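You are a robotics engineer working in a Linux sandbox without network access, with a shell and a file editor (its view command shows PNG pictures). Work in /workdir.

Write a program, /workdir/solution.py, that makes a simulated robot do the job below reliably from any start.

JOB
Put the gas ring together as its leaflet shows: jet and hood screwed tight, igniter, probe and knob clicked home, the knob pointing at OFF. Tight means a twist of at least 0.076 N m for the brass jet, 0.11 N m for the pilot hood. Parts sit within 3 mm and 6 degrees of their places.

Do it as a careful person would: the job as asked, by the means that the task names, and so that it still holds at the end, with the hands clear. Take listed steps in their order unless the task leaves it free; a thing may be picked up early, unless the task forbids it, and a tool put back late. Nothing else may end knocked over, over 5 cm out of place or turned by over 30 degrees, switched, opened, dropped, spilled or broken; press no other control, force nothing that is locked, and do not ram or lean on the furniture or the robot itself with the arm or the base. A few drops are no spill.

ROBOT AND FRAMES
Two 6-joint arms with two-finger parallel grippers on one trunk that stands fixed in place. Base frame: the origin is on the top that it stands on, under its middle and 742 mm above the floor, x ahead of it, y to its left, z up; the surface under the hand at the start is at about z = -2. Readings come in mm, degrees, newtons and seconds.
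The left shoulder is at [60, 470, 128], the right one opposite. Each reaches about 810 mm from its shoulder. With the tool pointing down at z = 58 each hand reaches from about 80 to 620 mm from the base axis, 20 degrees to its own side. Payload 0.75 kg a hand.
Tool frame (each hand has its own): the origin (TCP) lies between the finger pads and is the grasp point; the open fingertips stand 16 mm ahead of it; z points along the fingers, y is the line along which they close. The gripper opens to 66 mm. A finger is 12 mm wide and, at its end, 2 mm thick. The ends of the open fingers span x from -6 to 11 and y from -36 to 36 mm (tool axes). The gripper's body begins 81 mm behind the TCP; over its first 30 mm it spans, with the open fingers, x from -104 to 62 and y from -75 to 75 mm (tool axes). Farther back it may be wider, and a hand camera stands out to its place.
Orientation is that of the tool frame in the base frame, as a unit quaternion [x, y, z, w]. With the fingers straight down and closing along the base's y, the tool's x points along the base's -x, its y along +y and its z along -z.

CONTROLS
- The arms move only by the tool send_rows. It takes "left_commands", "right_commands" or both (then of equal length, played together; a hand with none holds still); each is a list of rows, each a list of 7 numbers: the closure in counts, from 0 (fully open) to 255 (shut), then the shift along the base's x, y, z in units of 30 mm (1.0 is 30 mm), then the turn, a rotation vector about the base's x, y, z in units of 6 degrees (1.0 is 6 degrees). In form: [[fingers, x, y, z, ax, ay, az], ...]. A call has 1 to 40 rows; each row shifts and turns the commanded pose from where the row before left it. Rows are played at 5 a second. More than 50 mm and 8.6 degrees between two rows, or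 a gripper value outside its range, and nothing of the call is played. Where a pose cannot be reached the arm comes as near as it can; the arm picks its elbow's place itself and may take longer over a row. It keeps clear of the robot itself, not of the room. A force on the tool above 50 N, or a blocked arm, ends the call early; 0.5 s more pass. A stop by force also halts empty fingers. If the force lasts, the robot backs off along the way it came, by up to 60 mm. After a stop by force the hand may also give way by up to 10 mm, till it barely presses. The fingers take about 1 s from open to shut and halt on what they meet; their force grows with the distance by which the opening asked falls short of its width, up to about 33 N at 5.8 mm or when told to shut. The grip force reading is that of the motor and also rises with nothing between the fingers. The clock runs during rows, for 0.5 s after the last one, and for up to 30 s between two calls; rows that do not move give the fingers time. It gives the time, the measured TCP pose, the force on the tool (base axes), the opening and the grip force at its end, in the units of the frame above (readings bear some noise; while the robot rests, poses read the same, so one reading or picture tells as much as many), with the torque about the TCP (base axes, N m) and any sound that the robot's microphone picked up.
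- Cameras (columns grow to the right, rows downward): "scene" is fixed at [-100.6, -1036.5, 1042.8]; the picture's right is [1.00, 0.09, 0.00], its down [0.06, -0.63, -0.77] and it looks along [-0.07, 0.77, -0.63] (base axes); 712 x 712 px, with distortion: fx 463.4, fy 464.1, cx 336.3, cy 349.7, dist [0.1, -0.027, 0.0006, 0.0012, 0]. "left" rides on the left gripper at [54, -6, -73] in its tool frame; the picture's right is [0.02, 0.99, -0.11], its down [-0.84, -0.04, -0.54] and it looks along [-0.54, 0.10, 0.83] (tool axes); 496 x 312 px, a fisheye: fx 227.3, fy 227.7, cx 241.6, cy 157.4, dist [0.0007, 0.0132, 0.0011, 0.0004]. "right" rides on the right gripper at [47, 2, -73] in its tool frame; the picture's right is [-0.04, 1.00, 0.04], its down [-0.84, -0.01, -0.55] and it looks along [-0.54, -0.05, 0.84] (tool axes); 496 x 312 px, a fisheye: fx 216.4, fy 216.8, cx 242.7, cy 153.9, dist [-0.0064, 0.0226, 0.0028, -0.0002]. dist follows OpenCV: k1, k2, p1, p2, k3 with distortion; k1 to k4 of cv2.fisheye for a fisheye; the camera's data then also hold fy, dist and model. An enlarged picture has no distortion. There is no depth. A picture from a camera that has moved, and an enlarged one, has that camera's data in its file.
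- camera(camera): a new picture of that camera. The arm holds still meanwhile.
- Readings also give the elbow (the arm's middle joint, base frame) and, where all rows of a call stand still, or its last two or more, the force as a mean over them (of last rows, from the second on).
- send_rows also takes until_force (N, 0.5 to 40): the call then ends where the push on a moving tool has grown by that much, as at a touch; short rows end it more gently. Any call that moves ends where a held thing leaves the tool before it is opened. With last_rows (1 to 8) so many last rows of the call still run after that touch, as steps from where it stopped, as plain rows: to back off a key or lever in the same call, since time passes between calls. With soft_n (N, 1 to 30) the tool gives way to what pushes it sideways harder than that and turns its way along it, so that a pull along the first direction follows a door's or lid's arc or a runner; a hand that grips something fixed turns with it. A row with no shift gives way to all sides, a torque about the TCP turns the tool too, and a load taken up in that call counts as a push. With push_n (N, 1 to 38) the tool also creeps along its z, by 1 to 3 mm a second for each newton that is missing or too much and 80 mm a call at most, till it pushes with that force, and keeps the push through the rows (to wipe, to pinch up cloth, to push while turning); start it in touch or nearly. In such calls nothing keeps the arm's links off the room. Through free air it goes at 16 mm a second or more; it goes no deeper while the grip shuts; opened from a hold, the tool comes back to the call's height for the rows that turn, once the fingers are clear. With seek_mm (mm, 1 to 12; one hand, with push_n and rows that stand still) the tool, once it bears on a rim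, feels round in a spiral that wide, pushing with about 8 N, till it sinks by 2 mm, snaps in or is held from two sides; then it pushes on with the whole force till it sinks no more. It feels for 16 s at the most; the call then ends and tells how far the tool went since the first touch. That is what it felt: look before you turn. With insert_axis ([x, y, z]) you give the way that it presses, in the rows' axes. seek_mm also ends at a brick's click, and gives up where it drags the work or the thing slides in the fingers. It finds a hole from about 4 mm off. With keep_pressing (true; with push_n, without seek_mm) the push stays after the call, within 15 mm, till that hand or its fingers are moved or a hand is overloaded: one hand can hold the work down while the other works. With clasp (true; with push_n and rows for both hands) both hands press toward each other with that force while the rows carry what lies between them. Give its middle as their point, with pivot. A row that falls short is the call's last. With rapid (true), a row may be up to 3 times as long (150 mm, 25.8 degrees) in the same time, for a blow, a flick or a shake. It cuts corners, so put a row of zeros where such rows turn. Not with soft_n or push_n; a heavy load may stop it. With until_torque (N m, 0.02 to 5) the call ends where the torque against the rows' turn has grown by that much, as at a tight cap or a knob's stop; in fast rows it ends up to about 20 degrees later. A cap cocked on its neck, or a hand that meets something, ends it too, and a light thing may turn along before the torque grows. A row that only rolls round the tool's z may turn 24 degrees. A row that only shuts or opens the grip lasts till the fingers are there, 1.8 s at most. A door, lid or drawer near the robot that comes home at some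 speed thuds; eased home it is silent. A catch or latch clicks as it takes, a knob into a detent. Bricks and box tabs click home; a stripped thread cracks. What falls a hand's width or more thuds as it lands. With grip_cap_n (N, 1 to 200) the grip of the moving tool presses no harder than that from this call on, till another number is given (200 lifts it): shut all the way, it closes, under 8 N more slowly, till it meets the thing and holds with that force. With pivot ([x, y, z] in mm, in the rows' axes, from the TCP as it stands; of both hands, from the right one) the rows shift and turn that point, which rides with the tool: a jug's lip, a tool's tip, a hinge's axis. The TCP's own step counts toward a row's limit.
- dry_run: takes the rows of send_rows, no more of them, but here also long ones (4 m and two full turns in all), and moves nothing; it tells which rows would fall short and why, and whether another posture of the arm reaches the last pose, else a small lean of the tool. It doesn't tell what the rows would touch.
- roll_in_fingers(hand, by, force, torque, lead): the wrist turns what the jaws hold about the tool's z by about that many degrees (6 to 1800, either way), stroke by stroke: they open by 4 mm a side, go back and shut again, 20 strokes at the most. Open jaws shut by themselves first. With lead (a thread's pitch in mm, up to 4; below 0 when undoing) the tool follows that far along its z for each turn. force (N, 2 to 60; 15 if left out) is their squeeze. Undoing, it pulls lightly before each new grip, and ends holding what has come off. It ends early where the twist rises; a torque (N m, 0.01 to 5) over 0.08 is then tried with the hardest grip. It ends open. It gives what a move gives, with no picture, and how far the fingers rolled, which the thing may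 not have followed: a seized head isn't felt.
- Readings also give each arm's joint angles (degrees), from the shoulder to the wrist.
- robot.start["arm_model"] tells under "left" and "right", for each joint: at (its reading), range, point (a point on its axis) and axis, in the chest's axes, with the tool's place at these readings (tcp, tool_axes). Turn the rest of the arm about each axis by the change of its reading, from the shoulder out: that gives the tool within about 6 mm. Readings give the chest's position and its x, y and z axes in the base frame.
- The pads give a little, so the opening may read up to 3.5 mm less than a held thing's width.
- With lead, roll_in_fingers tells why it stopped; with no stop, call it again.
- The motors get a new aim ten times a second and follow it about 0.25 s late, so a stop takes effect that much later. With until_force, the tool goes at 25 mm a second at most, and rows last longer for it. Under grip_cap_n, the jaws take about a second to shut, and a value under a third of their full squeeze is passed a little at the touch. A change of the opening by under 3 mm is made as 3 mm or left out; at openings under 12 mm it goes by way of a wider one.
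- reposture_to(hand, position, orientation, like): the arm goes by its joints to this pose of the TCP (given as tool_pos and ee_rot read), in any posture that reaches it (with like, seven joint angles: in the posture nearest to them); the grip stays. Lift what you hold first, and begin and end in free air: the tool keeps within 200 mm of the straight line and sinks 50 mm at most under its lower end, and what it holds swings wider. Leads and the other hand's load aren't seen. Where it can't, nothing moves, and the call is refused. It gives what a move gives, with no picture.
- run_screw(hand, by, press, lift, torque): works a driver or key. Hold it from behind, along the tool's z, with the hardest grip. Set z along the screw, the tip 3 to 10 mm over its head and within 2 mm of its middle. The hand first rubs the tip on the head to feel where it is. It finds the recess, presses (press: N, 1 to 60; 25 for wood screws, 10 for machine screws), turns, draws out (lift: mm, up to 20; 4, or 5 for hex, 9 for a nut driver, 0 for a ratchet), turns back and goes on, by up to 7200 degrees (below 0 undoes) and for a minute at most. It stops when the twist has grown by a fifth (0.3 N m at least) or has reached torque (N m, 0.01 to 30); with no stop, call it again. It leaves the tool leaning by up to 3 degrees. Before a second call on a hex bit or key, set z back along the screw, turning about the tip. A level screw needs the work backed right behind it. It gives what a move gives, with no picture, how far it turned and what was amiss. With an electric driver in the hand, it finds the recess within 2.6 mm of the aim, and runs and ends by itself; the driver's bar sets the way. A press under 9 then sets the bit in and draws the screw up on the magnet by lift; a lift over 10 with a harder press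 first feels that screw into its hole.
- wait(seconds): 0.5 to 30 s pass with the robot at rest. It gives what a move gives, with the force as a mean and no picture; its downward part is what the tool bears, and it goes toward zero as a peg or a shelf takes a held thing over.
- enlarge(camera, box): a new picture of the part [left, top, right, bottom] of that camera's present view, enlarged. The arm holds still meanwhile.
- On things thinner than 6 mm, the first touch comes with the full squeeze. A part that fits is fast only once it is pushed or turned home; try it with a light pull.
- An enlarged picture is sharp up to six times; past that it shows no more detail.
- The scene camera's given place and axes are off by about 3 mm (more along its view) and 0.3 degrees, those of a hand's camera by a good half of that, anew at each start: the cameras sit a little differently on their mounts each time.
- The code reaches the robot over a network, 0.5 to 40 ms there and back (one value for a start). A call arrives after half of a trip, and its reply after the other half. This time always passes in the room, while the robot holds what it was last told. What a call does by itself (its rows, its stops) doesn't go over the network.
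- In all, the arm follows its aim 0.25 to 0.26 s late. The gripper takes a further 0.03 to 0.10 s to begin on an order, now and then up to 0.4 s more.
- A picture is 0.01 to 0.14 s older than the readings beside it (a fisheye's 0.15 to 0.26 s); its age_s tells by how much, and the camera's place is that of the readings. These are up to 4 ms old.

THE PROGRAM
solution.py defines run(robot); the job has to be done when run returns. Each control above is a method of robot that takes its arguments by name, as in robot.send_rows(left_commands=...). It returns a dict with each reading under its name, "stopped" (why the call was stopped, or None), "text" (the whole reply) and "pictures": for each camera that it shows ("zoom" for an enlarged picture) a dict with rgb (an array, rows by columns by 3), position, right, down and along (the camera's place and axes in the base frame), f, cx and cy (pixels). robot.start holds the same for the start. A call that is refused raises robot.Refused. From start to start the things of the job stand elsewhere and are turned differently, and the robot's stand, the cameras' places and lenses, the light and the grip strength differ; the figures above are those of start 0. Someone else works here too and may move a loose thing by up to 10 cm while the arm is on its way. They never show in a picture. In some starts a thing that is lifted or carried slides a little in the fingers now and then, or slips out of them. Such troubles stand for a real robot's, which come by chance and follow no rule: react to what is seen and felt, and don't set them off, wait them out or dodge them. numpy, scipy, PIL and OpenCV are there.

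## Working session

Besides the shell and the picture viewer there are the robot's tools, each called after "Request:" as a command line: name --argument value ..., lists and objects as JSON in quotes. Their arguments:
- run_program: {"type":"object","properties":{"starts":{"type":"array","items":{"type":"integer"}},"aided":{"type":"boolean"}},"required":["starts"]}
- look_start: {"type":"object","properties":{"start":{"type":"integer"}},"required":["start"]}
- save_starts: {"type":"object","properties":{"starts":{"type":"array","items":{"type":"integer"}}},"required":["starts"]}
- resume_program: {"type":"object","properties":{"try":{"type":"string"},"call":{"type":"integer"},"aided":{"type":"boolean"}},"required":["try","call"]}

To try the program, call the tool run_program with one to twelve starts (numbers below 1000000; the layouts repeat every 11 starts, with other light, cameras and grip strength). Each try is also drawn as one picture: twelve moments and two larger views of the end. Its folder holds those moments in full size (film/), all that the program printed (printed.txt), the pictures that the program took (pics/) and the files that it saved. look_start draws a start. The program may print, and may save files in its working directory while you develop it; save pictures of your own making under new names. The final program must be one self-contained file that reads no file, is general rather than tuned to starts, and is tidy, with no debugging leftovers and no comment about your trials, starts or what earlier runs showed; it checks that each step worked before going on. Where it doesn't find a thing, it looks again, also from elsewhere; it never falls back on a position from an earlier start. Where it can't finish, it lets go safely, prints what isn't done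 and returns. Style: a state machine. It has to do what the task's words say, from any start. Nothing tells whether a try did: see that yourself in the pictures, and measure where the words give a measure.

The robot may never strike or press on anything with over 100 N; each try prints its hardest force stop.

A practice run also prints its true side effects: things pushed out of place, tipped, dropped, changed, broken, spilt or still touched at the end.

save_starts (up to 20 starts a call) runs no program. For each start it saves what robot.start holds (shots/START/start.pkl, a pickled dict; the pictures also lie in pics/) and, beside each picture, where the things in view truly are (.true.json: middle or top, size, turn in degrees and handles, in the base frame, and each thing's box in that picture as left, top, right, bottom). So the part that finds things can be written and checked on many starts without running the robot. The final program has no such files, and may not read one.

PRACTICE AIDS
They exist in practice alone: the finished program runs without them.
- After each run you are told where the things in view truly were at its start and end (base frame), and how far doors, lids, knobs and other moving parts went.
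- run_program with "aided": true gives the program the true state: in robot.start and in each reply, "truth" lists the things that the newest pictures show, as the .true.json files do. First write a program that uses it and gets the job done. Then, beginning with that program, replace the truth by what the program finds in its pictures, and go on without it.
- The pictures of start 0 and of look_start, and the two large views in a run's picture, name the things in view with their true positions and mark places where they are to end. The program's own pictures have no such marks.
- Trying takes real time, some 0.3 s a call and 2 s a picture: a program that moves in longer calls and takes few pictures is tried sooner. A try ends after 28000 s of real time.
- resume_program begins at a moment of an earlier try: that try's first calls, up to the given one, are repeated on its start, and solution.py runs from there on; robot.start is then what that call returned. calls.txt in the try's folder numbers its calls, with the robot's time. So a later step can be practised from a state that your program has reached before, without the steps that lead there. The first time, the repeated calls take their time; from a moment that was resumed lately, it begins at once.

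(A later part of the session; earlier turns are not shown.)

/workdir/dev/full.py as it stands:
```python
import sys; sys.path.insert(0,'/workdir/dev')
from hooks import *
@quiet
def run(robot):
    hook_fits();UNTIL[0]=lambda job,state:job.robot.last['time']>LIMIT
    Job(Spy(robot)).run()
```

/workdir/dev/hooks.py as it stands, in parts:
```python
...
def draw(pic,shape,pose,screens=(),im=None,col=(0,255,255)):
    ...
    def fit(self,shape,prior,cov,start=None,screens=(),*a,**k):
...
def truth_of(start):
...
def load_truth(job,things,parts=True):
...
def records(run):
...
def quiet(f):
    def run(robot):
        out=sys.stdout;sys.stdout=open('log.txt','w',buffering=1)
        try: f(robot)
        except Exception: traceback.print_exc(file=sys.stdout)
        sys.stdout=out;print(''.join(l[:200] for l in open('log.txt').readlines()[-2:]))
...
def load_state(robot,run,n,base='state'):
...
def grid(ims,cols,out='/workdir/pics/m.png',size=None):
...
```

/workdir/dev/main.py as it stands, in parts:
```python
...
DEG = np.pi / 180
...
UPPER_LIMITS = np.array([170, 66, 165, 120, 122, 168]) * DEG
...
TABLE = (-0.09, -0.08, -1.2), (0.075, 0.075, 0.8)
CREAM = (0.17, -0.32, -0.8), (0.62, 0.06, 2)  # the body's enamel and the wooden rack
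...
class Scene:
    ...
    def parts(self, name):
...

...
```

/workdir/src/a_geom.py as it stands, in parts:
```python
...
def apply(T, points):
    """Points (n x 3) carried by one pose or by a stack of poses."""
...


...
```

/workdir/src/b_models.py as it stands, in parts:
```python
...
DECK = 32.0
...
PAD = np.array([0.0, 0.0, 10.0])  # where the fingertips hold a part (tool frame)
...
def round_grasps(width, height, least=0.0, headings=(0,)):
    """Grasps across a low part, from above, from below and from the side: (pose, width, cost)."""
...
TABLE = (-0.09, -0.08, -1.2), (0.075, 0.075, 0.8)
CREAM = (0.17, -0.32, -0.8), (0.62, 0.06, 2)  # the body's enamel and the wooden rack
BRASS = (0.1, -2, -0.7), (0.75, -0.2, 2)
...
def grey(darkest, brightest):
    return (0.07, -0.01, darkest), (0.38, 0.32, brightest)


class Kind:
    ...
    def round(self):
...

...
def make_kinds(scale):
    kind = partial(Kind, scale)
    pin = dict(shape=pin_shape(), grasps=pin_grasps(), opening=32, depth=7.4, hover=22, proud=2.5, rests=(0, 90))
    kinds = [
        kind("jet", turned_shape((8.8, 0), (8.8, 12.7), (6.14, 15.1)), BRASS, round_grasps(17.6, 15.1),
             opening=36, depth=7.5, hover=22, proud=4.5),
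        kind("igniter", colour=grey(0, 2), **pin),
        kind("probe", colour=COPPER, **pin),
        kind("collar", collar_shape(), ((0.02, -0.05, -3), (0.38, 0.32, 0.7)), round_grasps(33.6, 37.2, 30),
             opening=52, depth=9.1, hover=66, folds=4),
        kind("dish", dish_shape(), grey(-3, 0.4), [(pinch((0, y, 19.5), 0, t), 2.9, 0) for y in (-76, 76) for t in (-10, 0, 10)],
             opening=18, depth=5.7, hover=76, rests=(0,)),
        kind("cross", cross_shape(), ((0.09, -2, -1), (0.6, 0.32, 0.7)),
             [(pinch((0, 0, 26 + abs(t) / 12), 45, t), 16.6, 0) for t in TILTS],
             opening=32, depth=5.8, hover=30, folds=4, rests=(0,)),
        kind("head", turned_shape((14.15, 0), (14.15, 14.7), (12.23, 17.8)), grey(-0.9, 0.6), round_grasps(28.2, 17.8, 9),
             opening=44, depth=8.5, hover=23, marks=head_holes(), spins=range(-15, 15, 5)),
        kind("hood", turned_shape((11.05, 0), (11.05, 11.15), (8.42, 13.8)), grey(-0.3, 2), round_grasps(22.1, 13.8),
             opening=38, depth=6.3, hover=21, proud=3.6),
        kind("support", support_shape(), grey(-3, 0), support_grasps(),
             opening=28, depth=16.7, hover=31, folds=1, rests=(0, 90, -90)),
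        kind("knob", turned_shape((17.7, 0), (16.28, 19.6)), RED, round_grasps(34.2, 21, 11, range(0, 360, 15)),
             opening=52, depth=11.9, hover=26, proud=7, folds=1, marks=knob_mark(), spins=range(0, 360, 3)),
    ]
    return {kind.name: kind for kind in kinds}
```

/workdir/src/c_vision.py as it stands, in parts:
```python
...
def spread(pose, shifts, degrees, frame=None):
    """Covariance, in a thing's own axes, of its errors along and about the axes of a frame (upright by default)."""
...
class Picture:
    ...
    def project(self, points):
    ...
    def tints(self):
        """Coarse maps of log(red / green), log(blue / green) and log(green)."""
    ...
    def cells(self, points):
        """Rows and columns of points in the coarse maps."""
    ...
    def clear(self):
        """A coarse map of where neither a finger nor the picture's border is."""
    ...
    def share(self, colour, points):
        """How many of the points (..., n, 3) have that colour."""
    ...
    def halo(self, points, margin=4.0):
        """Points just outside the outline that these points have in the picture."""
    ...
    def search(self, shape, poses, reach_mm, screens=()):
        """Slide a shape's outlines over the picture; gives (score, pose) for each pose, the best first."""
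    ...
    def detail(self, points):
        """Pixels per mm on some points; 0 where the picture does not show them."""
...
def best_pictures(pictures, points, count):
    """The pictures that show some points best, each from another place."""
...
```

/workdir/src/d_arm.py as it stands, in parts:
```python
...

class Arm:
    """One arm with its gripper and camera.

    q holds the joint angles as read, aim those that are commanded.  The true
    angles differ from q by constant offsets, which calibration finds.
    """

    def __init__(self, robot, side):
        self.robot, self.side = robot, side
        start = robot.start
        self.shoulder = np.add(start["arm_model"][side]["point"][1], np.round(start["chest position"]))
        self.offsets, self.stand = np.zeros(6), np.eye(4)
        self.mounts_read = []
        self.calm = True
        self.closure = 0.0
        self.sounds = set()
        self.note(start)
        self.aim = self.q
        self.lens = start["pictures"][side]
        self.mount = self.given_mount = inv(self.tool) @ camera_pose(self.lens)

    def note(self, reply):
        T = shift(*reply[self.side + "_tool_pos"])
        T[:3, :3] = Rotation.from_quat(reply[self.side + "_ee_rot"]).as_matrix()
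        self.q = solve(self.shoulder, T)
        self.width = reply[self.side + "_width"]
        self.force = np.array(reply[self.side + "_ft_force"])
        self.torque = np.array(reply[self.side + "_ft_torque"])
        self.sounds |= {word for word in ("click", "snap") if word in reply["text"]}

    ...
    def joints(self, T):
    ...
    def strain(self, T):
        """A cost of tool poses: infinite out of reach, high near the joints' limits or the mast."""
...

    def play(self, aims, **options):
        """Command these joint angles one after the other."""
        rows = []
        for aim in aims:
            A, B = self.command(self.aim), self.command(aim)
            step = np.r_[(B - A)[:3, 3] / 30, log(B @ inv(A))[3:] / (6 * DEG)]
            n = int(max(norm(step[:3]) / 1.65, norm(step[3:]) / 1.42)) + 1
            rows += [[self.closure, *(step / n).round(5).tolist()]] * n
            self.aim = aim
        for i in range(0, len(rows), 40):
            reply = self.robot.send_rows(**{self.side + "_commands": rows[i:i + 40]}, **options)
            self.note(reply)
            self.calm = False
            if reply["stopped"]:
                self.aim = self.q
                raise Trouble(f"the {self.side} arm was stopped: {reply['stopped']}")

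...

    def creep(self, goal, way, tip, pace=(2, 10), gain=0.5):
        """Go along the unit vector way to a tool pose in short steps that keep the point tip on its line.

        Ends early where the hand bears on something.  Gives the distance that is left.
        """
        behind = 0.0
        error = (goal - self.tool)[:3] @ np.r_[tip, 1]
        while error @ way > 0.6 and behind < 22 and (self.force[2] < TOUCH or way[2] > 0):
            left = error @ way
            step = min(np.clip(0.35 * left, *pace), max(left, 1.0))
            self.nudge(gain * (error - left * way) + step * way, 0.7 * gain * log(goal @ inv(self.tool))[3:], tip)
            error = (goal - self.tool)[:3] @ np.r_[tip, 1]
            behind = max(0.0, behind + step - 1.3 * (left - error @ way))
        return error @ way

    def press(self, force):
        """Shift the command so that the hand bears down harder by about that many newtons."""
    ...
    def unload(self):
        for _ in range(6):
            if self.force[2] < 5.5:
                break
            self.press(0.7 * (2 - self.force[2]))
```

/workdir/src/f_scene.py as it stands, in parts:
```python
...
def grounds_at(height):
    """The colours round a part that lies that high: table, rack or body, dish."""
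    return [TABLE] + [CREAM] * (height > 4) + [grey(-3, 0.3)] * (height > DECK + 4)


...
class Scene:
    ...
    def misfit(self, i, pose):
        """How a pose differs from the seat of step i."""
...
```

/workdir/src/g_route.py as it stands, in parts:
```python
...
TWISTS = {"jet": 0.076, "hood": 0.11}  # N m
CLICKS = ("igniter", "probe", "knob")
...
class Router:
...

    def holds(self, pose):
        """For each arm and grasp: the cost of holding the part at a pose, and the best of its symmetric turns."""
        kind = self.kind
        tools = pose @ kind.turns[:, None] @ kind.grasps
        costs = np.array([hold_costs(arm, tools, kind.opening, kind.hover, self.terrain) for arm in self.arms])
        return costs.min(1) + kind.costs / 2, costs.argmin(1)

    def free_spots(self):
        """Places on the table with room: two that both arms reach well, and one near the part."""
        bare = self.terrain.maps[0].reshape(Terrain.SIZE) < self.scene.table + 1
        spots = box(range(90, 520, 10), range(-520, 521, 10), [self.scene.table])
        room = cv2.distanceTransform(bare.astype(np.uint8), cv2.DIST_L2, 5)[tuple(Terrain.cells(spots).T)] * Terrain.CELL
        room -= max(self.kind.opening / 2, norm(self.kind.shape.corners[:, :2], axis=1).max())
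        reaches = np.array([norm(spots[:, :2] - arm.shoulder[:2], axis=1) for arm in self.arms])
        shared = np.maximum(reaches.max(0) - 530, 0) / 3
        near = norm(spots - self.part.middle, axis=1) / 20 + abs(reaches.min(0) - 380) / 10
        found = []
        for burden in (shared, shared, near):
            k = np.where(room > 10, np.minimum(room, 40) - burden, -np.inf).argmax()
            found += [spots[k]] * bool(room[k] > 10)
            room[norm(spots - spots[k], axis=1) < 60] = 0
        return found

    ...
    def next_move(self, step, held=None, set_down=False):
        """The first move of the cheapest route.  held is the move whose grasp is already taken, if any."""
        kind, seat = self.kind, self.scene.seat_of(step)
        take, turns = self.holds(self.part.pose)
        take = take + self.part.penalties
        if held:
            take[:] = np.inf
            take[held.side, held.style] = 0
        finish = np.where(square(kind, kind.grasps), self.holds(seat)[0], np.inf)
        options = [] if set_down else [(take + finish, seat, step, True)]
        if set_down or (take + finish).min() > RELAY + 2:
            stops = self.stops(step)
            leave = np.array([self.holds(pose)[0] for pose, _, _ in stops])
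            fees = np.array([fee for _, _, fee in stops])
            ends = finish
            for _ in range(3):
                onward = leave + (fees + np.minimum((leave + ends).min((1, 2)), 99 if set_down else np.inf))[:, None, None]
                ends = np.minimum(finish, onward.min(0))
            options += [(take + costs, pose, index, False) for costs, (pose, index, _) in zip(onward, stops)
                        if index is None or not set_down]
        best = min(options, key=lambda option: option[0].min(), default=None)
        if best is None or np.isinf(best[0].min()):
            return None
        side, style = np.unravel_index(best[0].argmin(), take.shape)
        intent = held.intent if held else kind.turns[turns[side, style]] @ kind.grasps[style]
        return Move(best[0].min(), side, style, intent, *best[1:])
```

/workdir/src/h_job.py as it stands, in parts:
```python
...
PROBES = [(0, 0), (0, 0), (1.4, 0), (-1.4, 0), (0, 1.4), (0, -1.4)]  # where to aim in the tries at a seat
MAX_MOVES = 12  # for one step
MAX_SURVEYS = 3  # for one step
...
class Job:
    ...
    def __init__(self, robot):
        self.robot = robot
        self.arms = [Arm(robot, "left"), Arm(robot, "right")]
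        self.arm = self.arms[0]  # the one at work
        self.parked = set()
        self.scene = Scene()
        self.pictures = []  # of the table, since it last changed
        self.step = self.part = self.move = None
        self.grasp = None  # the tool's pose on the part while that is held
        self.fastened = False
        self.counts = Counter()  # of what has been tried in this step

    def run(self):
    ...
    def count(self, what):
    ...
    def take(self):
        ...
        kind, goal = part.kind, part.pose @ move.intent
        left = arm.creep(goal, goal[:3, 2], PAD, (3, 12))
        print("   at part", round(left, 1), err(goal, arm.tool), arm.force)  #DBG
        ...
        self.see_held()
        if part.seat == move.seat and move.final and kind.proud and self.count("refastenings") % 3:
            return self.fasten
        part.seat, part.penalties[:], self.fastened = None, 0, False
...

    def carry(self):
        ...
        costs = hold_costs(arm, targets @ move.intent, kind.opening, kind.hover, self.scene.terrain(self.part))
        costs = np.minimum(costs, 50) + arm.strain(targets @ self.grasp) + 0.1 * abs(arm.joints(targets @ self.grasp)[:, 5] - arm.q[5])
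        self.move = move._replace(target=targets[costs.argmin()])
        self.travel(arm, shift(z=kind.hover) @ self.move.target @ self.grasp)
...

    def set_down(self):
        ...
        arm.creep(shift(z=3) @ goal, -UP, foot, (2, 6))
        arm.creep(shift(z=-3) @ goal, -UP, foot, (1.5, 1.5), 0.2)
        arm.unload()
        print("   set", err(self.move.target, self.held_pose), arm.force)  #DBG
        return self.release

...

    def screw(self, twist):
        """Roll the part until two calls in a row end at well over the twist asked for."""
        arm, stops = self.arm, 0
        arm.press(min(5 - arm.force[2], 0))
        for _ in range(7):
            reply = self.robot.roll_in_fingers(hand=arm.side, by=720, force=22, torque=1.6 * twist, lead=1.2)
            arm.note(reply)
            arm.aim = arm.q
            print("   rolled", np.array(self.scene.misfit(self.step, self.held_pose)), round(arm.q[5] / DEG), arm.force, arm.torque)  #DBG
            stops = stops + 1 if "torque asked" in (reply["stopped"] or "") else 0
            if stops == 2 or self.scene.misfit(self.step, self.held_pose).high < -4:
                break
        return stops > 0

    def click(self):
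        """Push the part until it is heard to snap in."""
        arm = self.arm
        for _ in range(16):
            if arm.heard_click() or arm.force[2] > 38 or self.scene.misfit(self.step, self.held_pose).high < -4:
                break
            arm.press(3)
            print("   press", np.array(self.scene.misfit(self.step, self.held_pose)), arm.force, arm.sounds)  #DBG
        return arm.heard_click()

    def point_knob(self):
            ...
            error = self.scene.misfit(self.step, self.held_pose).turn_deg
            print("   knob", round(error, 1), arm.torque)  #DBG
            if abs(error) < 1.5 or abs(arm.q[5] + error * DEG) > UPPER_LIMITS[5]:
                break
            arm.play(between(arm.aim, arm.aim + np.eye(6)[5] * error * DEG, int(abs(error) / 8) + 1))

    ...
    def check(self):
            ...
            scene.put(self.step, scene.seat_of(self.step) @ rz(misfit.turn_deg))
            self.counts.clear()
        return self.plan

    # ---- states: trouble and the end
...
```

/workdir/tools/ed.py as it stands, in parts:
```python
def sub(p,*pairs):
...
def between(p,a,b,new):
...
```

```bash
cd /workdir/runs && grep -v "^>" 024_start1/log.txt | cut -c1-170 | head -120; for s in 13 18; do grep -E "calib|found|review" 024_start$s/log.txt | awk '{if($1=="found") printf "%s %s%s, ",$2,$3,($NF=="OK"?"":"x"); else print}' | cut -c1-700; done
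```

```text
   calibrated [1.05 0.58] [0.77 0.48 0.79 0.78 0.77 0.78 0.78 0.78 0.77 0.77 0.77 0.77 0.77 0.75 0.74 0.74]
   calibrated [1.05 0.57] [0.77 0.77 0.79 0.78 0.77 0.78 0.77 0.78 0.77 0.77 0.77 0.77 0.77 0.75 0.74 0.74] [ 86.29 225.3   -7.37   0.     0.     0.13]
   found dish 0.62 [232.59 559.04  -6.94  -0.12] OK
   found cross 0.66 [525.5  567.98  -5.15   0.13] OK
   found collar 0.71 [419.07 591.06  -6.44   1.07] OK
   found support 0.7 [333.76 -24.49  -0.1   -1.57] OK
   found support 0.67 [382.83 -25.31   0.32  -1.58] OK
   found support 0.63 [432.12 -24.43   0.28  -1.58] OK
   found support 0.62 [481.6  -24.71   0.37  -1.58] OK
   found support 0.48 [517.03 702.82   0.41   1.09] 
   found support 0.43 [ 641.7  -675.78    0.34   -0.38] 
   found knob 0.78 [421.64 238.59  -7.16   0.  ] OK
   found probe 0.72 [446.65 -88.45   1.44  -0.  ] OK
   found igniter 0.67 [367.34 -88.05   1.71  -0.01] OK
   found igniter 0.4 [686.14 311.16   1.95   0.  ] 
   found head 0.66 [366.18 305.42  -7.82  -0.19] OK
   found head 0.66 [343.15 239.64  -7.65  -0.14] OK
   found head 0.63 [256.62 -27.9   -7.76   0.  ] OK
   found head 0.61 [447.56 381.65  -7.47   0.03] OK
   found hood 0.72 [394.41 401.21  -7.47   0.08] OK
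   found jet 0.63 [112.2   14.73  -8.26   0.2 ] OK
PLAN jet 0 cost 0.4 L to 0 True lean 0 [112.2   14.73  -8.26] [ 86.29 225.3   41.84]
#1   part 0.75 1.0 [ 1.89 -0.62 -0.17  0.27 -0.14  0.  ]
#2   part 0.72 0.93 [ 0.03 -0.07 -0.08  0.03  0.07 -0.  ]
   at part -1.3 [ 0.11  0.4   1.35 -0.3  -0.    0.05] [ 0.  -0.2  3.4]
#3   held 0.77 16.9 [-0.43  0.31 -0.23 -0.1  -0.57 -0.  ]
#4   held 0.77 16.9 [ 0.03  0.   -0.04 -0.07  0.04 -0.  ]
#5   body 0.78 [ 0.5   0.17  0.06  0.02 -0.04  0.04]
#6   base 0.78 [ 0.    0.    0.    0.02 -0.04  0.  ]
   entry [-0.22 -1.21  8.18 -0.21 -0.04  0.09] [ 0.9 -0.6  4. ]
   down [ 0.4   0.15  3.13 -0.1  -0.2   0.15] [-0.2  2.6 14.3] set()
#7   held 0.78 16.9 [-0.1   0.01  0.01 -0.32 -0.24 -0.  ]
   SEAT jet [0.56 3.12 0.49 0.  ]
      [221 roll_in_fingers] ['fingers rolled: 720.0', 'strokes: 5']
   rolled [5.63 0.39 2.2  0.  ] 95 [ 0.5 -1.9  1.7] [-0.05  0.03  0.04]
      [222 roll_in_fingers] ['fingers rolled: 296.0', 'strokes: 5', 'stopped: the twist at the wrist rose to the torque asked for']
   rolled [ 5.19 -8.49  0.95  0.  ] -86 [ 0.5  1.4 -1.8] [-0.28  0.06  0.02]
#8   body 0.72 [-4.   -4.64  0.03  0.03 -0.03 -2.51]
#9   base 0.72 [ 0.   -0.   -0.    0.03 -0.03 -0.01]
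#10   part 0.69 1.0 [ 0.57 -0.04 -0.64 -0.61 -0.03  0.  ]
   CHECK jet [ 0.57 -0.64  0.61  0.  ] []
PLAN igniter 1 cost 4.1 L to 1 True lean 20 [367.34 -88.05   1.71] [ 62.38 195.39  34.38]
#11   part 0.71 1.0 [ 0.58 -1.48  1.92 -0.07  0.09  0.  ]
#12   part 0.69 0.93 [-0.22 -0.29  0.22  0.02 -0.15  0.  ]
   at part -2.3 [ 0.12  1.78  2.3  -0.12  0.03  0.25] [-6.9  9.3  0.4]
#13   held 0.62 10.8 [-1.04  0.18 -0.29  0.    1.34  0.  ]
#14   held 0.65 10.6 [ 0.04 -0.03 -0.15  0.05  0.01  0.02]
#15   body 0.78 [ 0.09  0.29 -0.12  0.02 -0.02  0.02]
#16   base 0.78 [-0.04  0.03 -0.02  0.02 -0.02  0.03]
   entry [-0.46 -0.71  7.83 -0.1  -0.13  0.22] [ 1.1 -0.9  5.1]
   down [ 0.04 -1.51  6.73 -0.11 -0.21 -0.1 ] [ 0.9  4.5 14.5] set()
#17   held 0.65 10.6 [ 0.68 -0.05 -0.45  0.11 -0.78  0.04]
   SEAT igniter [1.71 7.3  0.75 0.  ]
#18   held 0.67 10.6 [-0.55  0.05  0.28 -0.12 -0.76 -0.04]
#19   body 0.78 [-0.05  0.18  0.24  0.02 -0.   -0.09]
#20   base 0.76 [-0.04  0.01 -0.02  0.02 -0.02  0.02]
   entry [-0.16  0.68  8.37 -0.12 -0.11  0.27] [ 0.1 -0.6  4.2]
   down [ 0.38 -0.67  1.67 -0.36 -0.15 -0.3 ] [-0.4  4.5 13.8] set()
#21   held 0.66 10.6 [-0.03  0.07  0.02 -0.13 -0.96 -0.05]
   SEAT igniter [0.43 1.69 0.5  0.  ]
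   press [0.9  1.39 0.45 0.  ] [ 1.1  3.7 17.8] set()
   press [1.01 1.01 0.31 0.  ] [-0.6  2.3 15.9] set()
      [289 send_rows] ['heard: snap']
   press [ 0.39 -0.23  0.46  0.  ] [-1.3 -0.5 17.9] {'snap'}
#22   body 0.76 [ 0.12 -0.1  -0.2  -0.04  0.01  0.01]
#23   base 0.74 [-0.02 -0.03 -0.04 -0.   -0.01 -0.01]
#24   part 0.65 1.0 [-0.02  0.01  1.23 -0.01 -0.09  0.  ]
   CHECK igniter [0.02 1.23 0.09 0.  ] []
PLAN probe 2 cost 7.1 R to None False lean 10 [446.65 -88.45   1.44] [90.   50.   -7.44]
#25   part 0.71 0.93 [-1.81  0.42  1.3  -0.18  0.1  -0.  ]
#26   part 0.72 0.93 [-0.17  0.03  0.94 -0.07 -0.19 -0.  ]
   at part -0.2 [-0.16 -0.3   0.19 -0.25 -0.17 -0.04] [9.7 8.7 0.1]
#27   held 0.7 10.8 [-0.21  0.11  0.2  -0.56  0.22 -0.1 ]
#28   held 0.69 10.8 [-0.06 -0.05  0.11  0.17  0.04  0.03]
   set [ 1.49  3.5   2.71  0.73 -0.49 -0.  ] [ -1.5 -10.6  -1.7]
PLAN probe 2 cost 0.2 L to 2 True lean 1 [88.58 53.53 -4.73] [108.46 199.77  34.22]
#29   part 0.75 0.64 [-0.95 -0.64 -2.05 -0.61  0.43  0.  ]
#30   part 0.75 0.64 [-0.19 -0.16  0.25 -0.06  0.05  0.  ]
Traceback (most recent call last):
  File "/workdir/dev/hooks.py", line 80, in run
    try: f(robot)
         ~^^^^^^^
  File "solution.py", line 6, in run
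    Job(Spy(robot)).run()
    ~~~~~~~~~~~~~~~~~~~^^
  File "/workdir/dev/main.py", line 1427, in run
    self.trace(state)  #DBG
    ~~~~~~~~~~^^^^^^^
  File "/workdir/dev/hooks.py", line 106, in trace
    if UNTIL[0](job,state): raise SystemError('until')
                            ^^^^^^^^^^^^^^^^^^^^^^^^^^
SystemError: until
> calibrate 122 71.9 67
   calibrated [1.01 0.49] [0.74 0.73 0.69 0.7  0.68 0.72 0.71 0.69 0.74 0.74 0.74 0.74 0.75 0.74 0.72 0.75]
   calibrated [1.01 0.49] [0.74 0.73 0.69 0.7  0.68 0.72 0.71 0.69 0.74 0.74 0.74 0.74 0.75 0.74 0.71 0.75] [252.12  64.58 -10.77   0.     0.     1.52]
dish 0.74, cross 0.56, collar 0.73, support 0.66, support 0.66, support 0.66, support 0.61, support 0.45x, support 0.44x, support 0.4x, support 0.38x, knob 0.78, probe 0.64, igniter 0.66, igniter 0.4x, head 0.59, head 0.58, head 0.55, head 0.54, hood 0.59, jet 0.67,     scene.review(self.pictures)
  File "/workdir/dev/main.py", line 1273, in review
> calibrate 122 69.6 68
   calibrated [1.03 0.54] [0.74 0.71 0.72 0.76 0.75 0.72 0.76 0.76 0.74 0.77 0.76 0.74 0.75 0.75 0.77 0.71]
   calibrated [1.03 0.54] [0.73 0.71 0.72 0.76 0.75 0.72 0.76 0.76 0.74 0.77 0.75 0.74 0.75 0.75 0.77 0.71] [224.9  178.53  -4.38  -0.    -0.    -1.67]
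dish 0.46, cross 0.6, collar 0.69, support 0.6, support 0.56, support 0.55, support 0.48, support 0.4x, knob 0.78, probe 0.72, igniter 0.64, head 0.61, head 0.59, head 0.58, head 0.53, jet 0.69, hood 0.44x, hood 0.39x, hood 0.39x, hood 0.39x, hood 0.51,     scene.review(self.pictures)
  File "/workdir/dev/main.py", line 1273, in review
```

```bash
cd /workdir/runs && for r in 018 019; do echo $r; wc -l ${r}_start0/log.txt; done; grep -v "^#" 019_start0/log.txt | cut -c1-110 | awk 'NR<6 || NR%7==0 || NR>44' | head -42; python3 - <<'E'
import sys;sys.path.insert(0,'/workdir/dev')
from hooks import *
for i,(n,k,r) in enumerate(records('024_start1')):
    if 217<=i<=226 and n!='enlarge': print(i,n,r['time'],r['left_tool_pos'],r['left_joint angles'],r['left_ft_force'],r['left_ft_torque'],r['left_width'])
    if i>226: break
E
```

```text
018
15 018_start0/log.txt
019
68 019_start0/log.txt
173.7 -0.0 [-0.37  0.97  4.48] [-1.2  1.3  8.7] [0.27 0.16 0.  ] 16.1 33.2
back [0.13 1.73 1.99]
-122.9 0.6 [0.7  1.08 1.89] [-2.7  3.3  3.3] [-0.18  0.03  0.03] 15.9 32.8
-98.9 0.5 [0.96 0.83 1.88] [-0.3 -1.6 11.5] [0.07 0.21 0.05] 15.9 33.4
-74.9 0.5 [1.1  0.35 1.77] [-0.8  2.  13.3] [0.01 0.13 0.06] 15.9 32.9
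-26.7 0.3 [ 0.81 -0.65  1.58] [ 2.5 -2.3 12.4] [0.27 0.23 0.07] 15.9 33.3
141.5 0.1 [-1.34  0.49  0.89] [-0.2  0.2  1.4] [0.21 0.19 0.04] 15.9 32.6
-34.7 0.4 [ 0.29 -0.1   0.47] [-2.9  3.5  1.7] [-0.12 -0.11  0.  ] 16.1 32.9
133.8 -0.1 [-0.7   0.57  0.08] [ 0.2 -0.4  0.4] [ 0.27  0.07 -0.01] 15.9 33.1
-42.5 0.2 [-0.19 -0.02 -0.23] [ 2.1 -1.6 -0.2] [0.22 0.1  0.02] 16.1 33.4
126.1 -0.4 [-0.17  0.28 -0.42] [-1.   1.  -0.1] [ 0.01 -0.12  0.  ] 16.1 33.1
back [ 0.42  0.31 -0.24]
-122.6 0.3 [ 0.05  0.07 -0.24] [ 1.7 -0.4 -0.1] [0.1  0.19 0.06] 16.2 33.1
-98.6 0.3 [-0.04 -0.04 -0.34] [ 0.3  1.2 -0.5] [0.17 0.12 0.  ] 16.2 33.2
-74.9 0.5 [-0.05 -0.06 -0.34] [ 2.  -0.9 -0.9] [0.12 0.24 0.08] 16.2 32.8
-51.8 1.4 [ 0.19 -0.2  -0.44] [-0.7  2.   0.1] [-0.07 -0.15  0.25] 16.3 32.8
-49.4 1.0 [-0.13 -0.15 -0.44] [ 2.3 -3.1  6.2] [0.24 0.15 0.23] 16.5 33.5
-47.5 1.2 [-0.14 -0.15 -0.44] [-0.2  1.1  1.1] [0.   0.04 0.27] 16.5 33.4
-45.7 1.4 [-0.15 -0.16 -0.44] [ 1.2 -0.2  0.4] [0.14 0.09 0.24] 16.5 33.3
-43.5 1.2 [-0.27 -0.15 -0.44] [ 0.6 -0.6  2.2] [0.17 0.2  0.24] 16.5 32.9
-41.0 0.7 [-0.18 -0.2  -0.44] [-1.2  1.8  2.1] [-0.1  -0.18  0.12] 16.5 33.0
-39.2 0.9 [-0.17 -0.21 -0.44] [-1.7  3.5 -0.4] [-0.07  0.06  0.22] 16.5 32.5
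-37.0 0.7 [-0.18 -0.21 -0.44] [-0.4  0.9  1.8] [-0.12 -0.15  0.13] 16.3 32.6
-35.4 1.1 [-0.22 -0.21 -0.44] [0.4 1.7 1.7] [0.12 0.12 0.13] 16.3 33.1
-32.6 0.2 [-0.37 -0.07 -0.54] [ 2.  -2.4  3.9] [0.07 0.09 0.11] 16.2 33.3
-31.2 0.8 [-0.31 -0.08 -0.53] [ 1.  -0.5  2.1] [0.01 0.01 0.04] 16.1 32.6
-28.9 0.5 [-0.11 -0.24 -0.54] [-1.2  3.6  0. ] [-0.17 -0.18  0.05] 16.1 33.4
-27.5 1.1 [-0.04 -0.39 -0.55] [0.  1.3 4.4] [-0.19 -0.05  0.12] 15.9 32.9
-25.4 1.1 [-0.02 -0.34 -0.54] [-0.5  1.2  2. ] [-0.15 -0.01  0.24] 15.9 32.6
-23.8 1.4 [ 0.07 -0.38 -0.54] [-1.6  1.5  3.6] [-0.12 -0.08  0.27] 15.9 32.9
-21.5 1.2 [ 0.27 -0.48 -0.64] [-2.5  3.3  6.5] [-0.05 -0.13  0.3 ] 16.1 32.5
-19.9 1.5 [ 0.46 -0.53 -0.75] [ 0.2 -0.5  9.7] [ 0.12 -0.15  0.32] 15.9 33.3
   result [ -0.57  -0.16  -1.25  -0.09  -0.17 168.6 ]
217 send_rows 242.4 [95.1, 231.9, 58.8] [84.0, -10.5, 0.0, 136.4, -3.4, 56.1, 91.6] [-0.2, 2.6, 14.3] [0.38, 0.04, 0.03] 16.9
218 wait 243.5 [95.1, 231.9, 58.8] [84.0, -10.5, 0.0, 136.4, -3.4, 56.1, 91.6] [-0.5, 1.3, 13.1] [0.35, 0.05, 0.0] 16.9
220 send_rows 244.3 [95.0, 231.8, 58.8] [84.0, -10.5, 0.0, 136.4, -3.4, 56.1, 91.5] [-0.1, 7.5, 8.5] [0.03, 0.09, 0.08] 16.9
221 roll_in_fingers 306.8 [89.8, 231.4, 55.9] [84.9, -10.5, 0.0, 137.0, -3.1, 55.0, -95.2] [0.5, -1.9, 1.7] [-0.05, 0.03, 0.04] 65.6
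222 roll_in_fingers 397.5 [96.3, 227.3, 47.1] [83.8, -8.5, 0.0, 137.1, -3.5, 52.6, 85.7] [0.5, 1.4, -1.8] [-0.28, 0.06, 0.02] 66.0
223 send_rows 398.6 [95.9, 227.3, 47.1] [83.8, -8.5, 0.0, 137.1, -3.3, 52.6, 85.7] [-0.4, 0.9, -0.8] [-0.04, -0.1, 0.0] 33.0
224 send_rows 399.4 [96.2, 231.1, 53.5] [83.7, -9.5, 0.0, 136.6, -3.4, 55.0, 85.9] [-0.1, 0.8, -5.0] [-0.26, 0.0, 0.0] 33.0
225 send_rows 400.1 [96.1, 229.6, 65.4] [83.7, -10.9, 0.0, 135.2, -3.4, 57.7, 85.9] [-0.7, -0.3, -5.4] [-0.27, -0.04, 0.01] 33.0
226 send_rows 400.9 [96.6, 229.8, 75.4] [83.7, -12.4, 0.0, 134.4, -3.3, 59.5, 85.9] [-0.5, -0.3, -5.9] [-0.25, -0.02, -0.03] 33.0
```

```bash
cd /workdir/dev && ls ../runs/024_start18/stock* && cat > t.py <<'E'
from hooks import *
job,_=load_state(None,'024_start18',205,'stock');sc=job.scene;load_truth(sc,truth_of(18));ims=[]
def crop(p,k,T,txt=''):
    m=apply(T,[k.shape.middle])[0]
    im=draw(p,k.shape,T);u=p.project([m])[0];z=120/max(40,(k.shape.radius+15)*p.f/norm(m-p.camera[:3,3]))
    im=cv2.warpAffine(im,np.array([[z,0,120-z*u[0]],[0,z,120-z*u[1]]]),(240,240));cv2.putText(im,txt,(2,14),0,.5,(255,255,0),1);return im
for part in sc.parts('hood')+sc.parts('support')[:2]+sc.parts('head')[:1]:
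    k=part.kind
    for p in best_pictures(job.pictures,apply(part.pose,k.shape.corners),4):
        f=p.fit(k.shape,part.pose,spread(part.pose,(5,5,.5),(.5,.5,5)),p.search(k.shape,[part.pose],8)[0][1],(),6)
        h=p.halo(apply(f.pose,k.shape.corners))
        ims.append(crop(p,k,f.pose,'%.2f c%.2f t%.2f cr%.2f d%.1f'%(f.score,p.share(k.colour,apply(f.pose,k.core)),p.share(TABLE,h),p.share(CREAM,h),p.detail(h))))
        if k.name=='hood': print(np.percentile(p.tints[p.cells(apply(f.pose,k.core))]-p.arm.table_tint,[15,50,85],axis=0).T.ravel())
grid(ims,8)
for i,(n,k,r) in enumerate(records('024_start1')):
    if 322<=i<=345 and n=='send_rows' and 'right_commands' in k: print(i,r['right_tool_pos'],r['right_ft_force'],np.sum(k['right_commands'],0)[1:4]*30)
E
python3 t.py
```

```text
../runs/024_start18/stock122.pkl
../runs/024_start18/stock180.pklTraceback (most recent call last):
  File "/workdir/dev/t.py", line 2, in <module>
    job,_=load_state(None,'024_start18',205,'stock');sc=job.scene;load_truth(sc,truth_of(18));ims=[]
          ~~~~~~~~~~^^^^^^^^^^^^^^^^^^^^^^^^^^^^^^^^
  File "/workdir/dev/hooks.py", line 96, in load_state
    job=Job.__new__(Job);f=open(f'/workdir/runs/{run}/{base}{n}.pkl','rb');scale=pickle.load(f);kinds=kinds_of(scale)
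                           ~~~~^^^^^^^^^^^^^^^^^^^^^^^^^^^^^^^^^^^^^^^^^^^
FileNotFoundError: [Errno 2] No such file or directory: '/workdir/runs/024_start18/stock205.pkl'
```

View /workdir/pics/m.png

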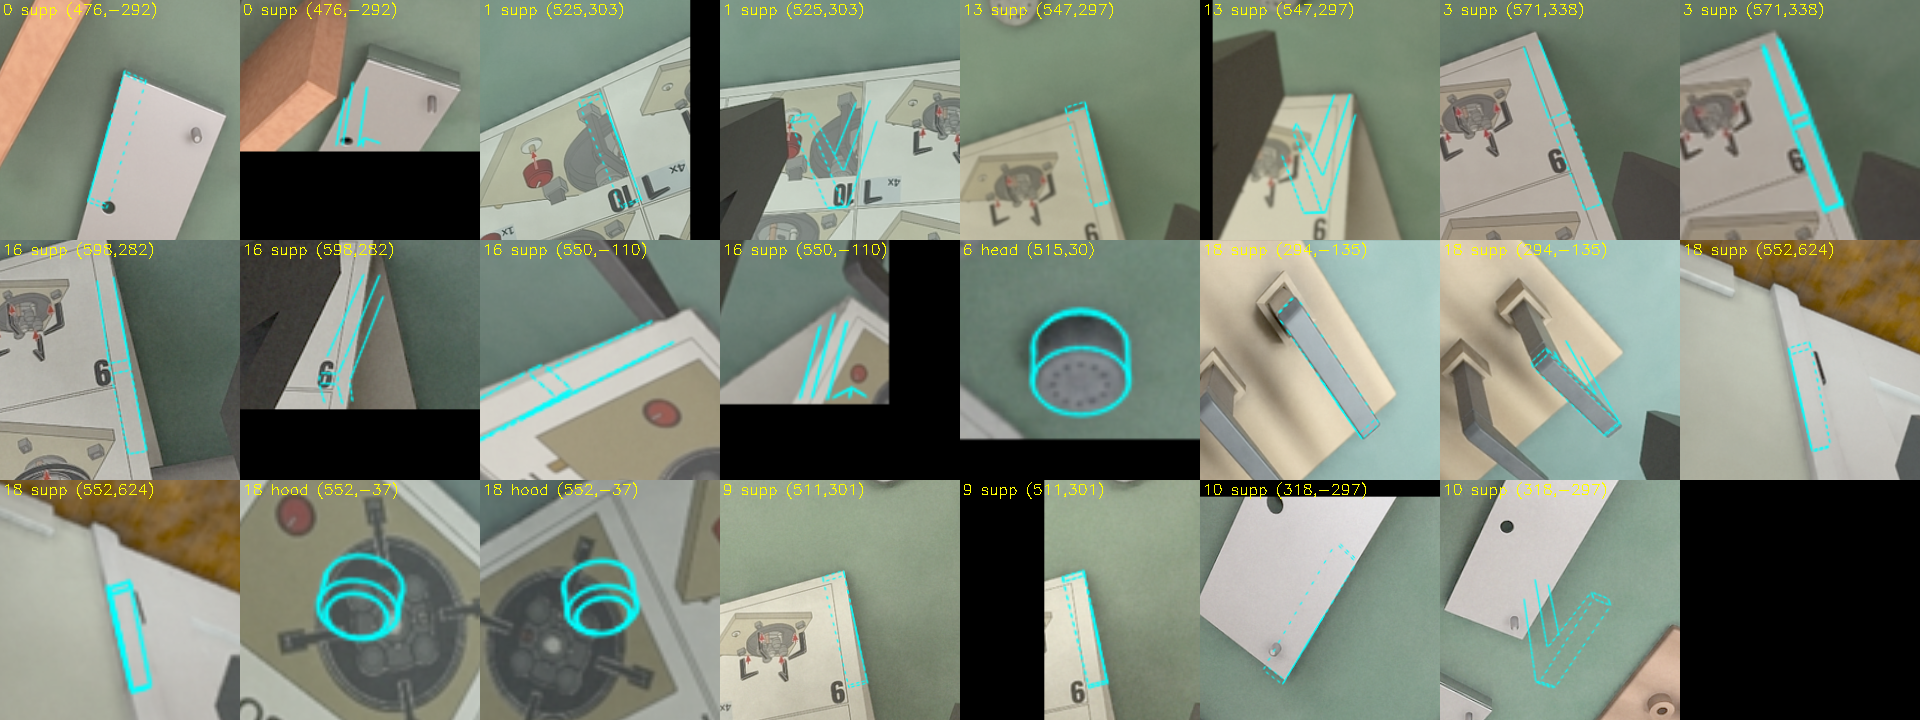

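```bash
cd /workdir/dev && sed -i "s/,205,/,180,/" t.py && python3 t.py
```

```text
[ 0.26  0.26  0.27 -0.08 -0.07 -0.06  0.09  0.11  0.13]
[ 0.25  0.26  0.26 -0.05 -0.04 -0.03  0.19  0.2   0.22]
[ 0.21  0.3   0.31 -0.1  -0.09 -0.06 -0.05  0.04  0.1 ]
[ 0.28  0.3   0.31  0.01  0.02  0.02 -1.   -0.93 -0.9 ]
322 [445.5, -83.0, 44.3] [12.4, 11.0, -2.1] [0.29 0.03 6.04]
323 [445.6, -83.1, 45.1] [4.3, 3.5, -3.4] [-0.14 -0.29  2.93]
324 [444.4, -84.0, 46.4] [2.0, 1.3, -4.3] [-0.17 -0.21  2.14]
325 [444.4, -83.9, 47.8] [2.3, 1.9, -4.2] [0.46 0.28 1.05]
326 [89.1, 55.7, 134.2] [0.8, 17.2, 2.3] [-361.69  134.79   80.23]
327 [88.1, 53.5, 45.8] [1.4, 2.3, 2.0] [   0.42    0.43 -109.99]
330 [89.0, 52.8, 33.6] [-0.2, -7.0, 1.3] [  0.47   0.62 -10.34]
331 [89.2, 53.4, 29.4] [0.3, 3.1, 2.3] [-0.22  0.64 -4.53]
332 [89.3, 54.4, 26.5] [0.0, -2.2, 3.0] [-0.3   0.3  -3.07]
333 [89.3, 55.0, 25.5] [0.6, 2.5, 2.6] [-0.32 -0.24 -2.08]
334 [89.0, 53.6, 22.8] [0.9, 3.2, 2.6] [-0.32 -0.59 -2.02]
335 [87.3, 52.9, 20.2] [0.6, 3.3, 2.2] [-0.15  0.12 -2.  ]
336 [87.5, 52.8, 19.4] [-1.8, -2.6, 2.4] [ 0.3   0.17 -1.49]
337 [87.5, 53.5, 18.7] [0.1, -1.8, 4.6] [ 0.26  0.19 -1.49]
338 [87.4, 53.8, 18.6] [0.5, 1.0, 7.5] [ 0.26  0.04 -1.5 ]
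339 [87.4, 54.2, 18.7] [0.2, -2.0, 8.5] [ 0.28 -0.03 -1.5 ]
340 [87.3, 55.0, 18.7] [-0.2, 1.5, 10.2] [ 0.28 -0.12 -1.5 ]
341 [87.2, 55.1, 18.6] [0.3, -0.8, 6.3] [-0.53  3.74 10.15]
342 [87.4, 56.8, 20.3] [-1.5, -10.6, -1.7] [-0.29  1.88  5.36]
343 [87.4, 57.2, 20.4] [-0.5, -5.0, 0.0] [0. 0. 0.]
344 [87.1, 55.5, 23.4] [-1.1, -3.9, -2.7] [ 2.    0.08 11.86]
345 [90.3, 55.8, 31.1] [-0.6, -3.3, -4.2] [ 2.37  0.79 11.85]
```

View /workdir/pics/m.png

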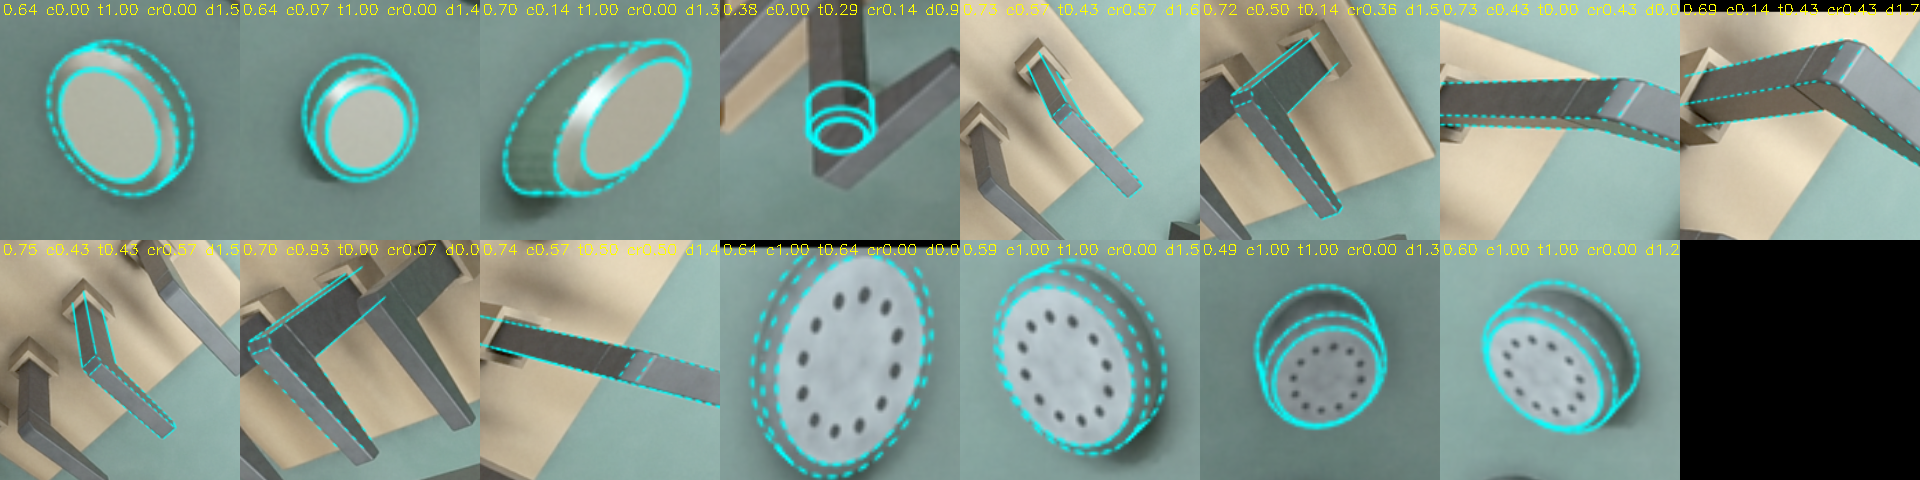

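```bash
cd /workdir && cat > /tmp/e1.py <<'E'
import sys; sys.path.insert(0,'/workdir/tools')
from ed import *
sub('src/b_models.py','return (0.07, -0.01, darkest), (0.38, 0.32, brightest)','return (0.06, -0.16, darkest), (0.45, 0.4, brightest)',
'grey(0, 2)','grey(-0.1, 2)','((0.02, -0.05, -3), (0.38, 0.32, 0.7))','((0.02, -0.16, -3), (0.45, 0.4, 0.7))','grey(-3, 0),','grey(-3, 0.05),','(0.6, 0.32, 0.7)','(0.6, 0.4, 0.7)',
'round_grasps(17.6, 15.1)','round_grasps(17.6, 15.1, 9.5)','round_grasps(22.1, 13.8)','round_grasps(22.1, 13.8, 8.7)',
'CREAM = (0.17, -0.32, -0.8), (0.62, 0.06, 2)','CREAM = (0.15, -0.42, -0.8), (0.68, 0.1, 2)')
sub('src/f_scene.py','return [TABLE] + [CREAM] * (height > 4) + [grey(-3, 0.3)] * (height > DECK + 4)','return [colour for colour, lowest in ((TABLE, -np.inf), (CREAM, 4), (grey(-3, 0), DECK + 4)) if height > lowest]')
sub('src/d_arm.py','''        self.torque = np.array(reply[self.side + "_ft_torque"])
''','''        self.twist = -T[:3, 2] @ reply[self.side + "_ft_torque"]  # against a clockwise roll
''','pace=(2, 10), gain=0.5):','pace=(2, 10), gain=0.5, lag=22.0):','behind < 22','behind < lag',
'Ends early where the hand bears on something.','Ends early where the hand bears on something or lags that far behind.',
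'''            if self.force[2] < 5.5:
                break
            self.press(0.7 * (2 - self.force[2]))''','''            if self.force[2] < 8:
                break
            self.press(0.6 * (3 - self.force[2]))

    def roll(self, degrees, **options):
        """Turn the wrist alone; clockwise, as seen along the fingers, is above 0."""
        steps = np.linspace(0, degrees * DEG, int(abs(degrees) / 8.2) + 2)[1:]
        self.play(self.aim + steps[:, None] * np.eye(6)[5], **options)''',
'''            reply = self.robot.send_rows(**{self.side + "_commands": rows[i:i + 40]}, **options)
''','''            options = {} if grip == self.grip else {"grip_cap_n": grip}
            reply = self.robot.send_rows(**{self.side + "_commands": rows[i:i + 40]}, **options)
            self.grip = grip
''','def play(self, aims, **options):','def play(self, aims, grip=FULL_GRIP):','def roll(self, degrees, **options)','def roll(self, degrees, grip=FULL_GRIP)','np.eye(6)[5], **options)','np.eye(6)[5], grip)',
'self.closure = 0.0','self.closure, self.grip = 0.0, FULL_GRIP','''

class Arm:''','''FULL_GRIP = 200  # N: lifts the cap on the grip


class Arm:''','''explain
FULL''','''explain
FULL''')
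sub('src/g_route.py','''    def holds(self, pose):
        """For each arm and grasp: the cost of holding the part at a pose, and the best of its symmetric turns."""
''','''    def holds(self, pose, wound=False):
        """For each arm and grasp: the cost of holding the part at a pose, and the best of its symmetric turns.

        With wound, that is one which leaves the wrist a long clockwise stroke.
        """
''','''        return costs.min(1) + kind.costs / 2, costs.argmin(1)''','''        rolls = np.array([arm.joints(tools)[..., 5] for arm in self.arms])
        return costs.min(1) + kind.costs / 2, (costs + wound * rolls).argmin(1)''',
'take, turns = self.holds(self.part.pose)','take, turns = self.holds(self.part.pose, self.part.seat == step and kind.name in TWISTS)',
'range(90, 520, 10)','range(120, 520, 10)')
between('src/h_job.py','    def screw(','    def click','''    def screw(self, twist):
        """One stroke of the wrist, with a grip that slips before the thread can strip; tells whether the part is tight."""
        arm, stiff = self.arm, 0
        grip = 19 if self.count("strokes") < 7 else 33
        while arm.q[5] < UPPER_LIMITS[5] - 16 * DEG:
            free = np.median([0.04] * 5 + self.twists)
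            arm.roll(4 if stiff else 16, grip)
            self.twists.append(arm.twist)
            stiff = stiff + 1 if arm.twist - free > 0.055 else 0
            if stiff: print("   stiff", round(arm.q[5] / DEG), np.array([free, arm.twist]), grip, np.array(self.scene.misfit(self.step, self.held_pose)), arm.force)  #DBG
            if arm.twist - free > MARGIN * twist:
                for _ in range(2):
                    arm.roll(0.4, grip)
                    self.twists.append(arm.twist)
                print("   tight?", np.array(self.twists[-3:]))  #DBG
                if np.mean(self.twists[-3:]) - free > MARGIN * twist:
                    return True
            grip += 3 * (stiff > 1)
        print("   stroke", np.round(np.array(self.twists[-19:]) * 100).astype(int), np.array(self.scene.misfit(self.step, self.held_pose)), arm.force)  #DBG
        return False

''')
sub('src/h_job.py','''        if part.seat == move.seat and move.final and kind.proud and self.count("refastenings") % 3:
''','''        if part.seat == move.seat and move.final and (kind.name in TWISTS or kind.name in CLICKS and self.count("pushes") % 3):
''','''        costs = np.minimum(costs, 50) + arm.strain(targets @ self.grasp) + 0.1 * abs(arm.joints(targets @ self.grasp)[:, 5] - arm.q[5])
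''','''        rolls = arm.joints(targets @ self.grasp)[:, 5]
        costs = np.minimum(costs, 50) + arm.strain(targets @ self.grasp)
        costs += rolls if move.final and kind.name in TWISTS else 0.1 * abs(rolls - arm.q[5])
''','''        self.fastened = False
''','''        self.fastened = False
        self.twists = []  # read while screwing
''','''            self.counts.clear()
''','''            self.counts.clear()
            self.twists.clear()
''','MAX_MOVES = 12','MARGIN = 1.5  # of the twist that is felt over the one that is asked for\nMAX_MOVES = 16',
'arm.play(between(arm.aim, arm.aim + np.eye(6)[5] * error * DEG, int(abs(error) / 8) + 1))','arm.roll(error)','round(error, 1), arm.torque','round(error, 1), arm.twist',
'''(1.5, 1.5), 0.2)
        arm.unload()
''','''(1.5, 1.5), 0.2, 3.5)
''','goal[:3, 2], PAD, (3, 12))','goal[:3, 2], PAD, (2, 12))')
sub('dev/hooks.py',"        except Exception: traceback","        except SystemError: print('\\n-')\n        except Exception: traceback")
E
python3 /tmp/e1.py; python3 tools/build.py; (cat dev/full.py; echo "LIMIT=3000") > solution.py
```

```text
1881 lines
```

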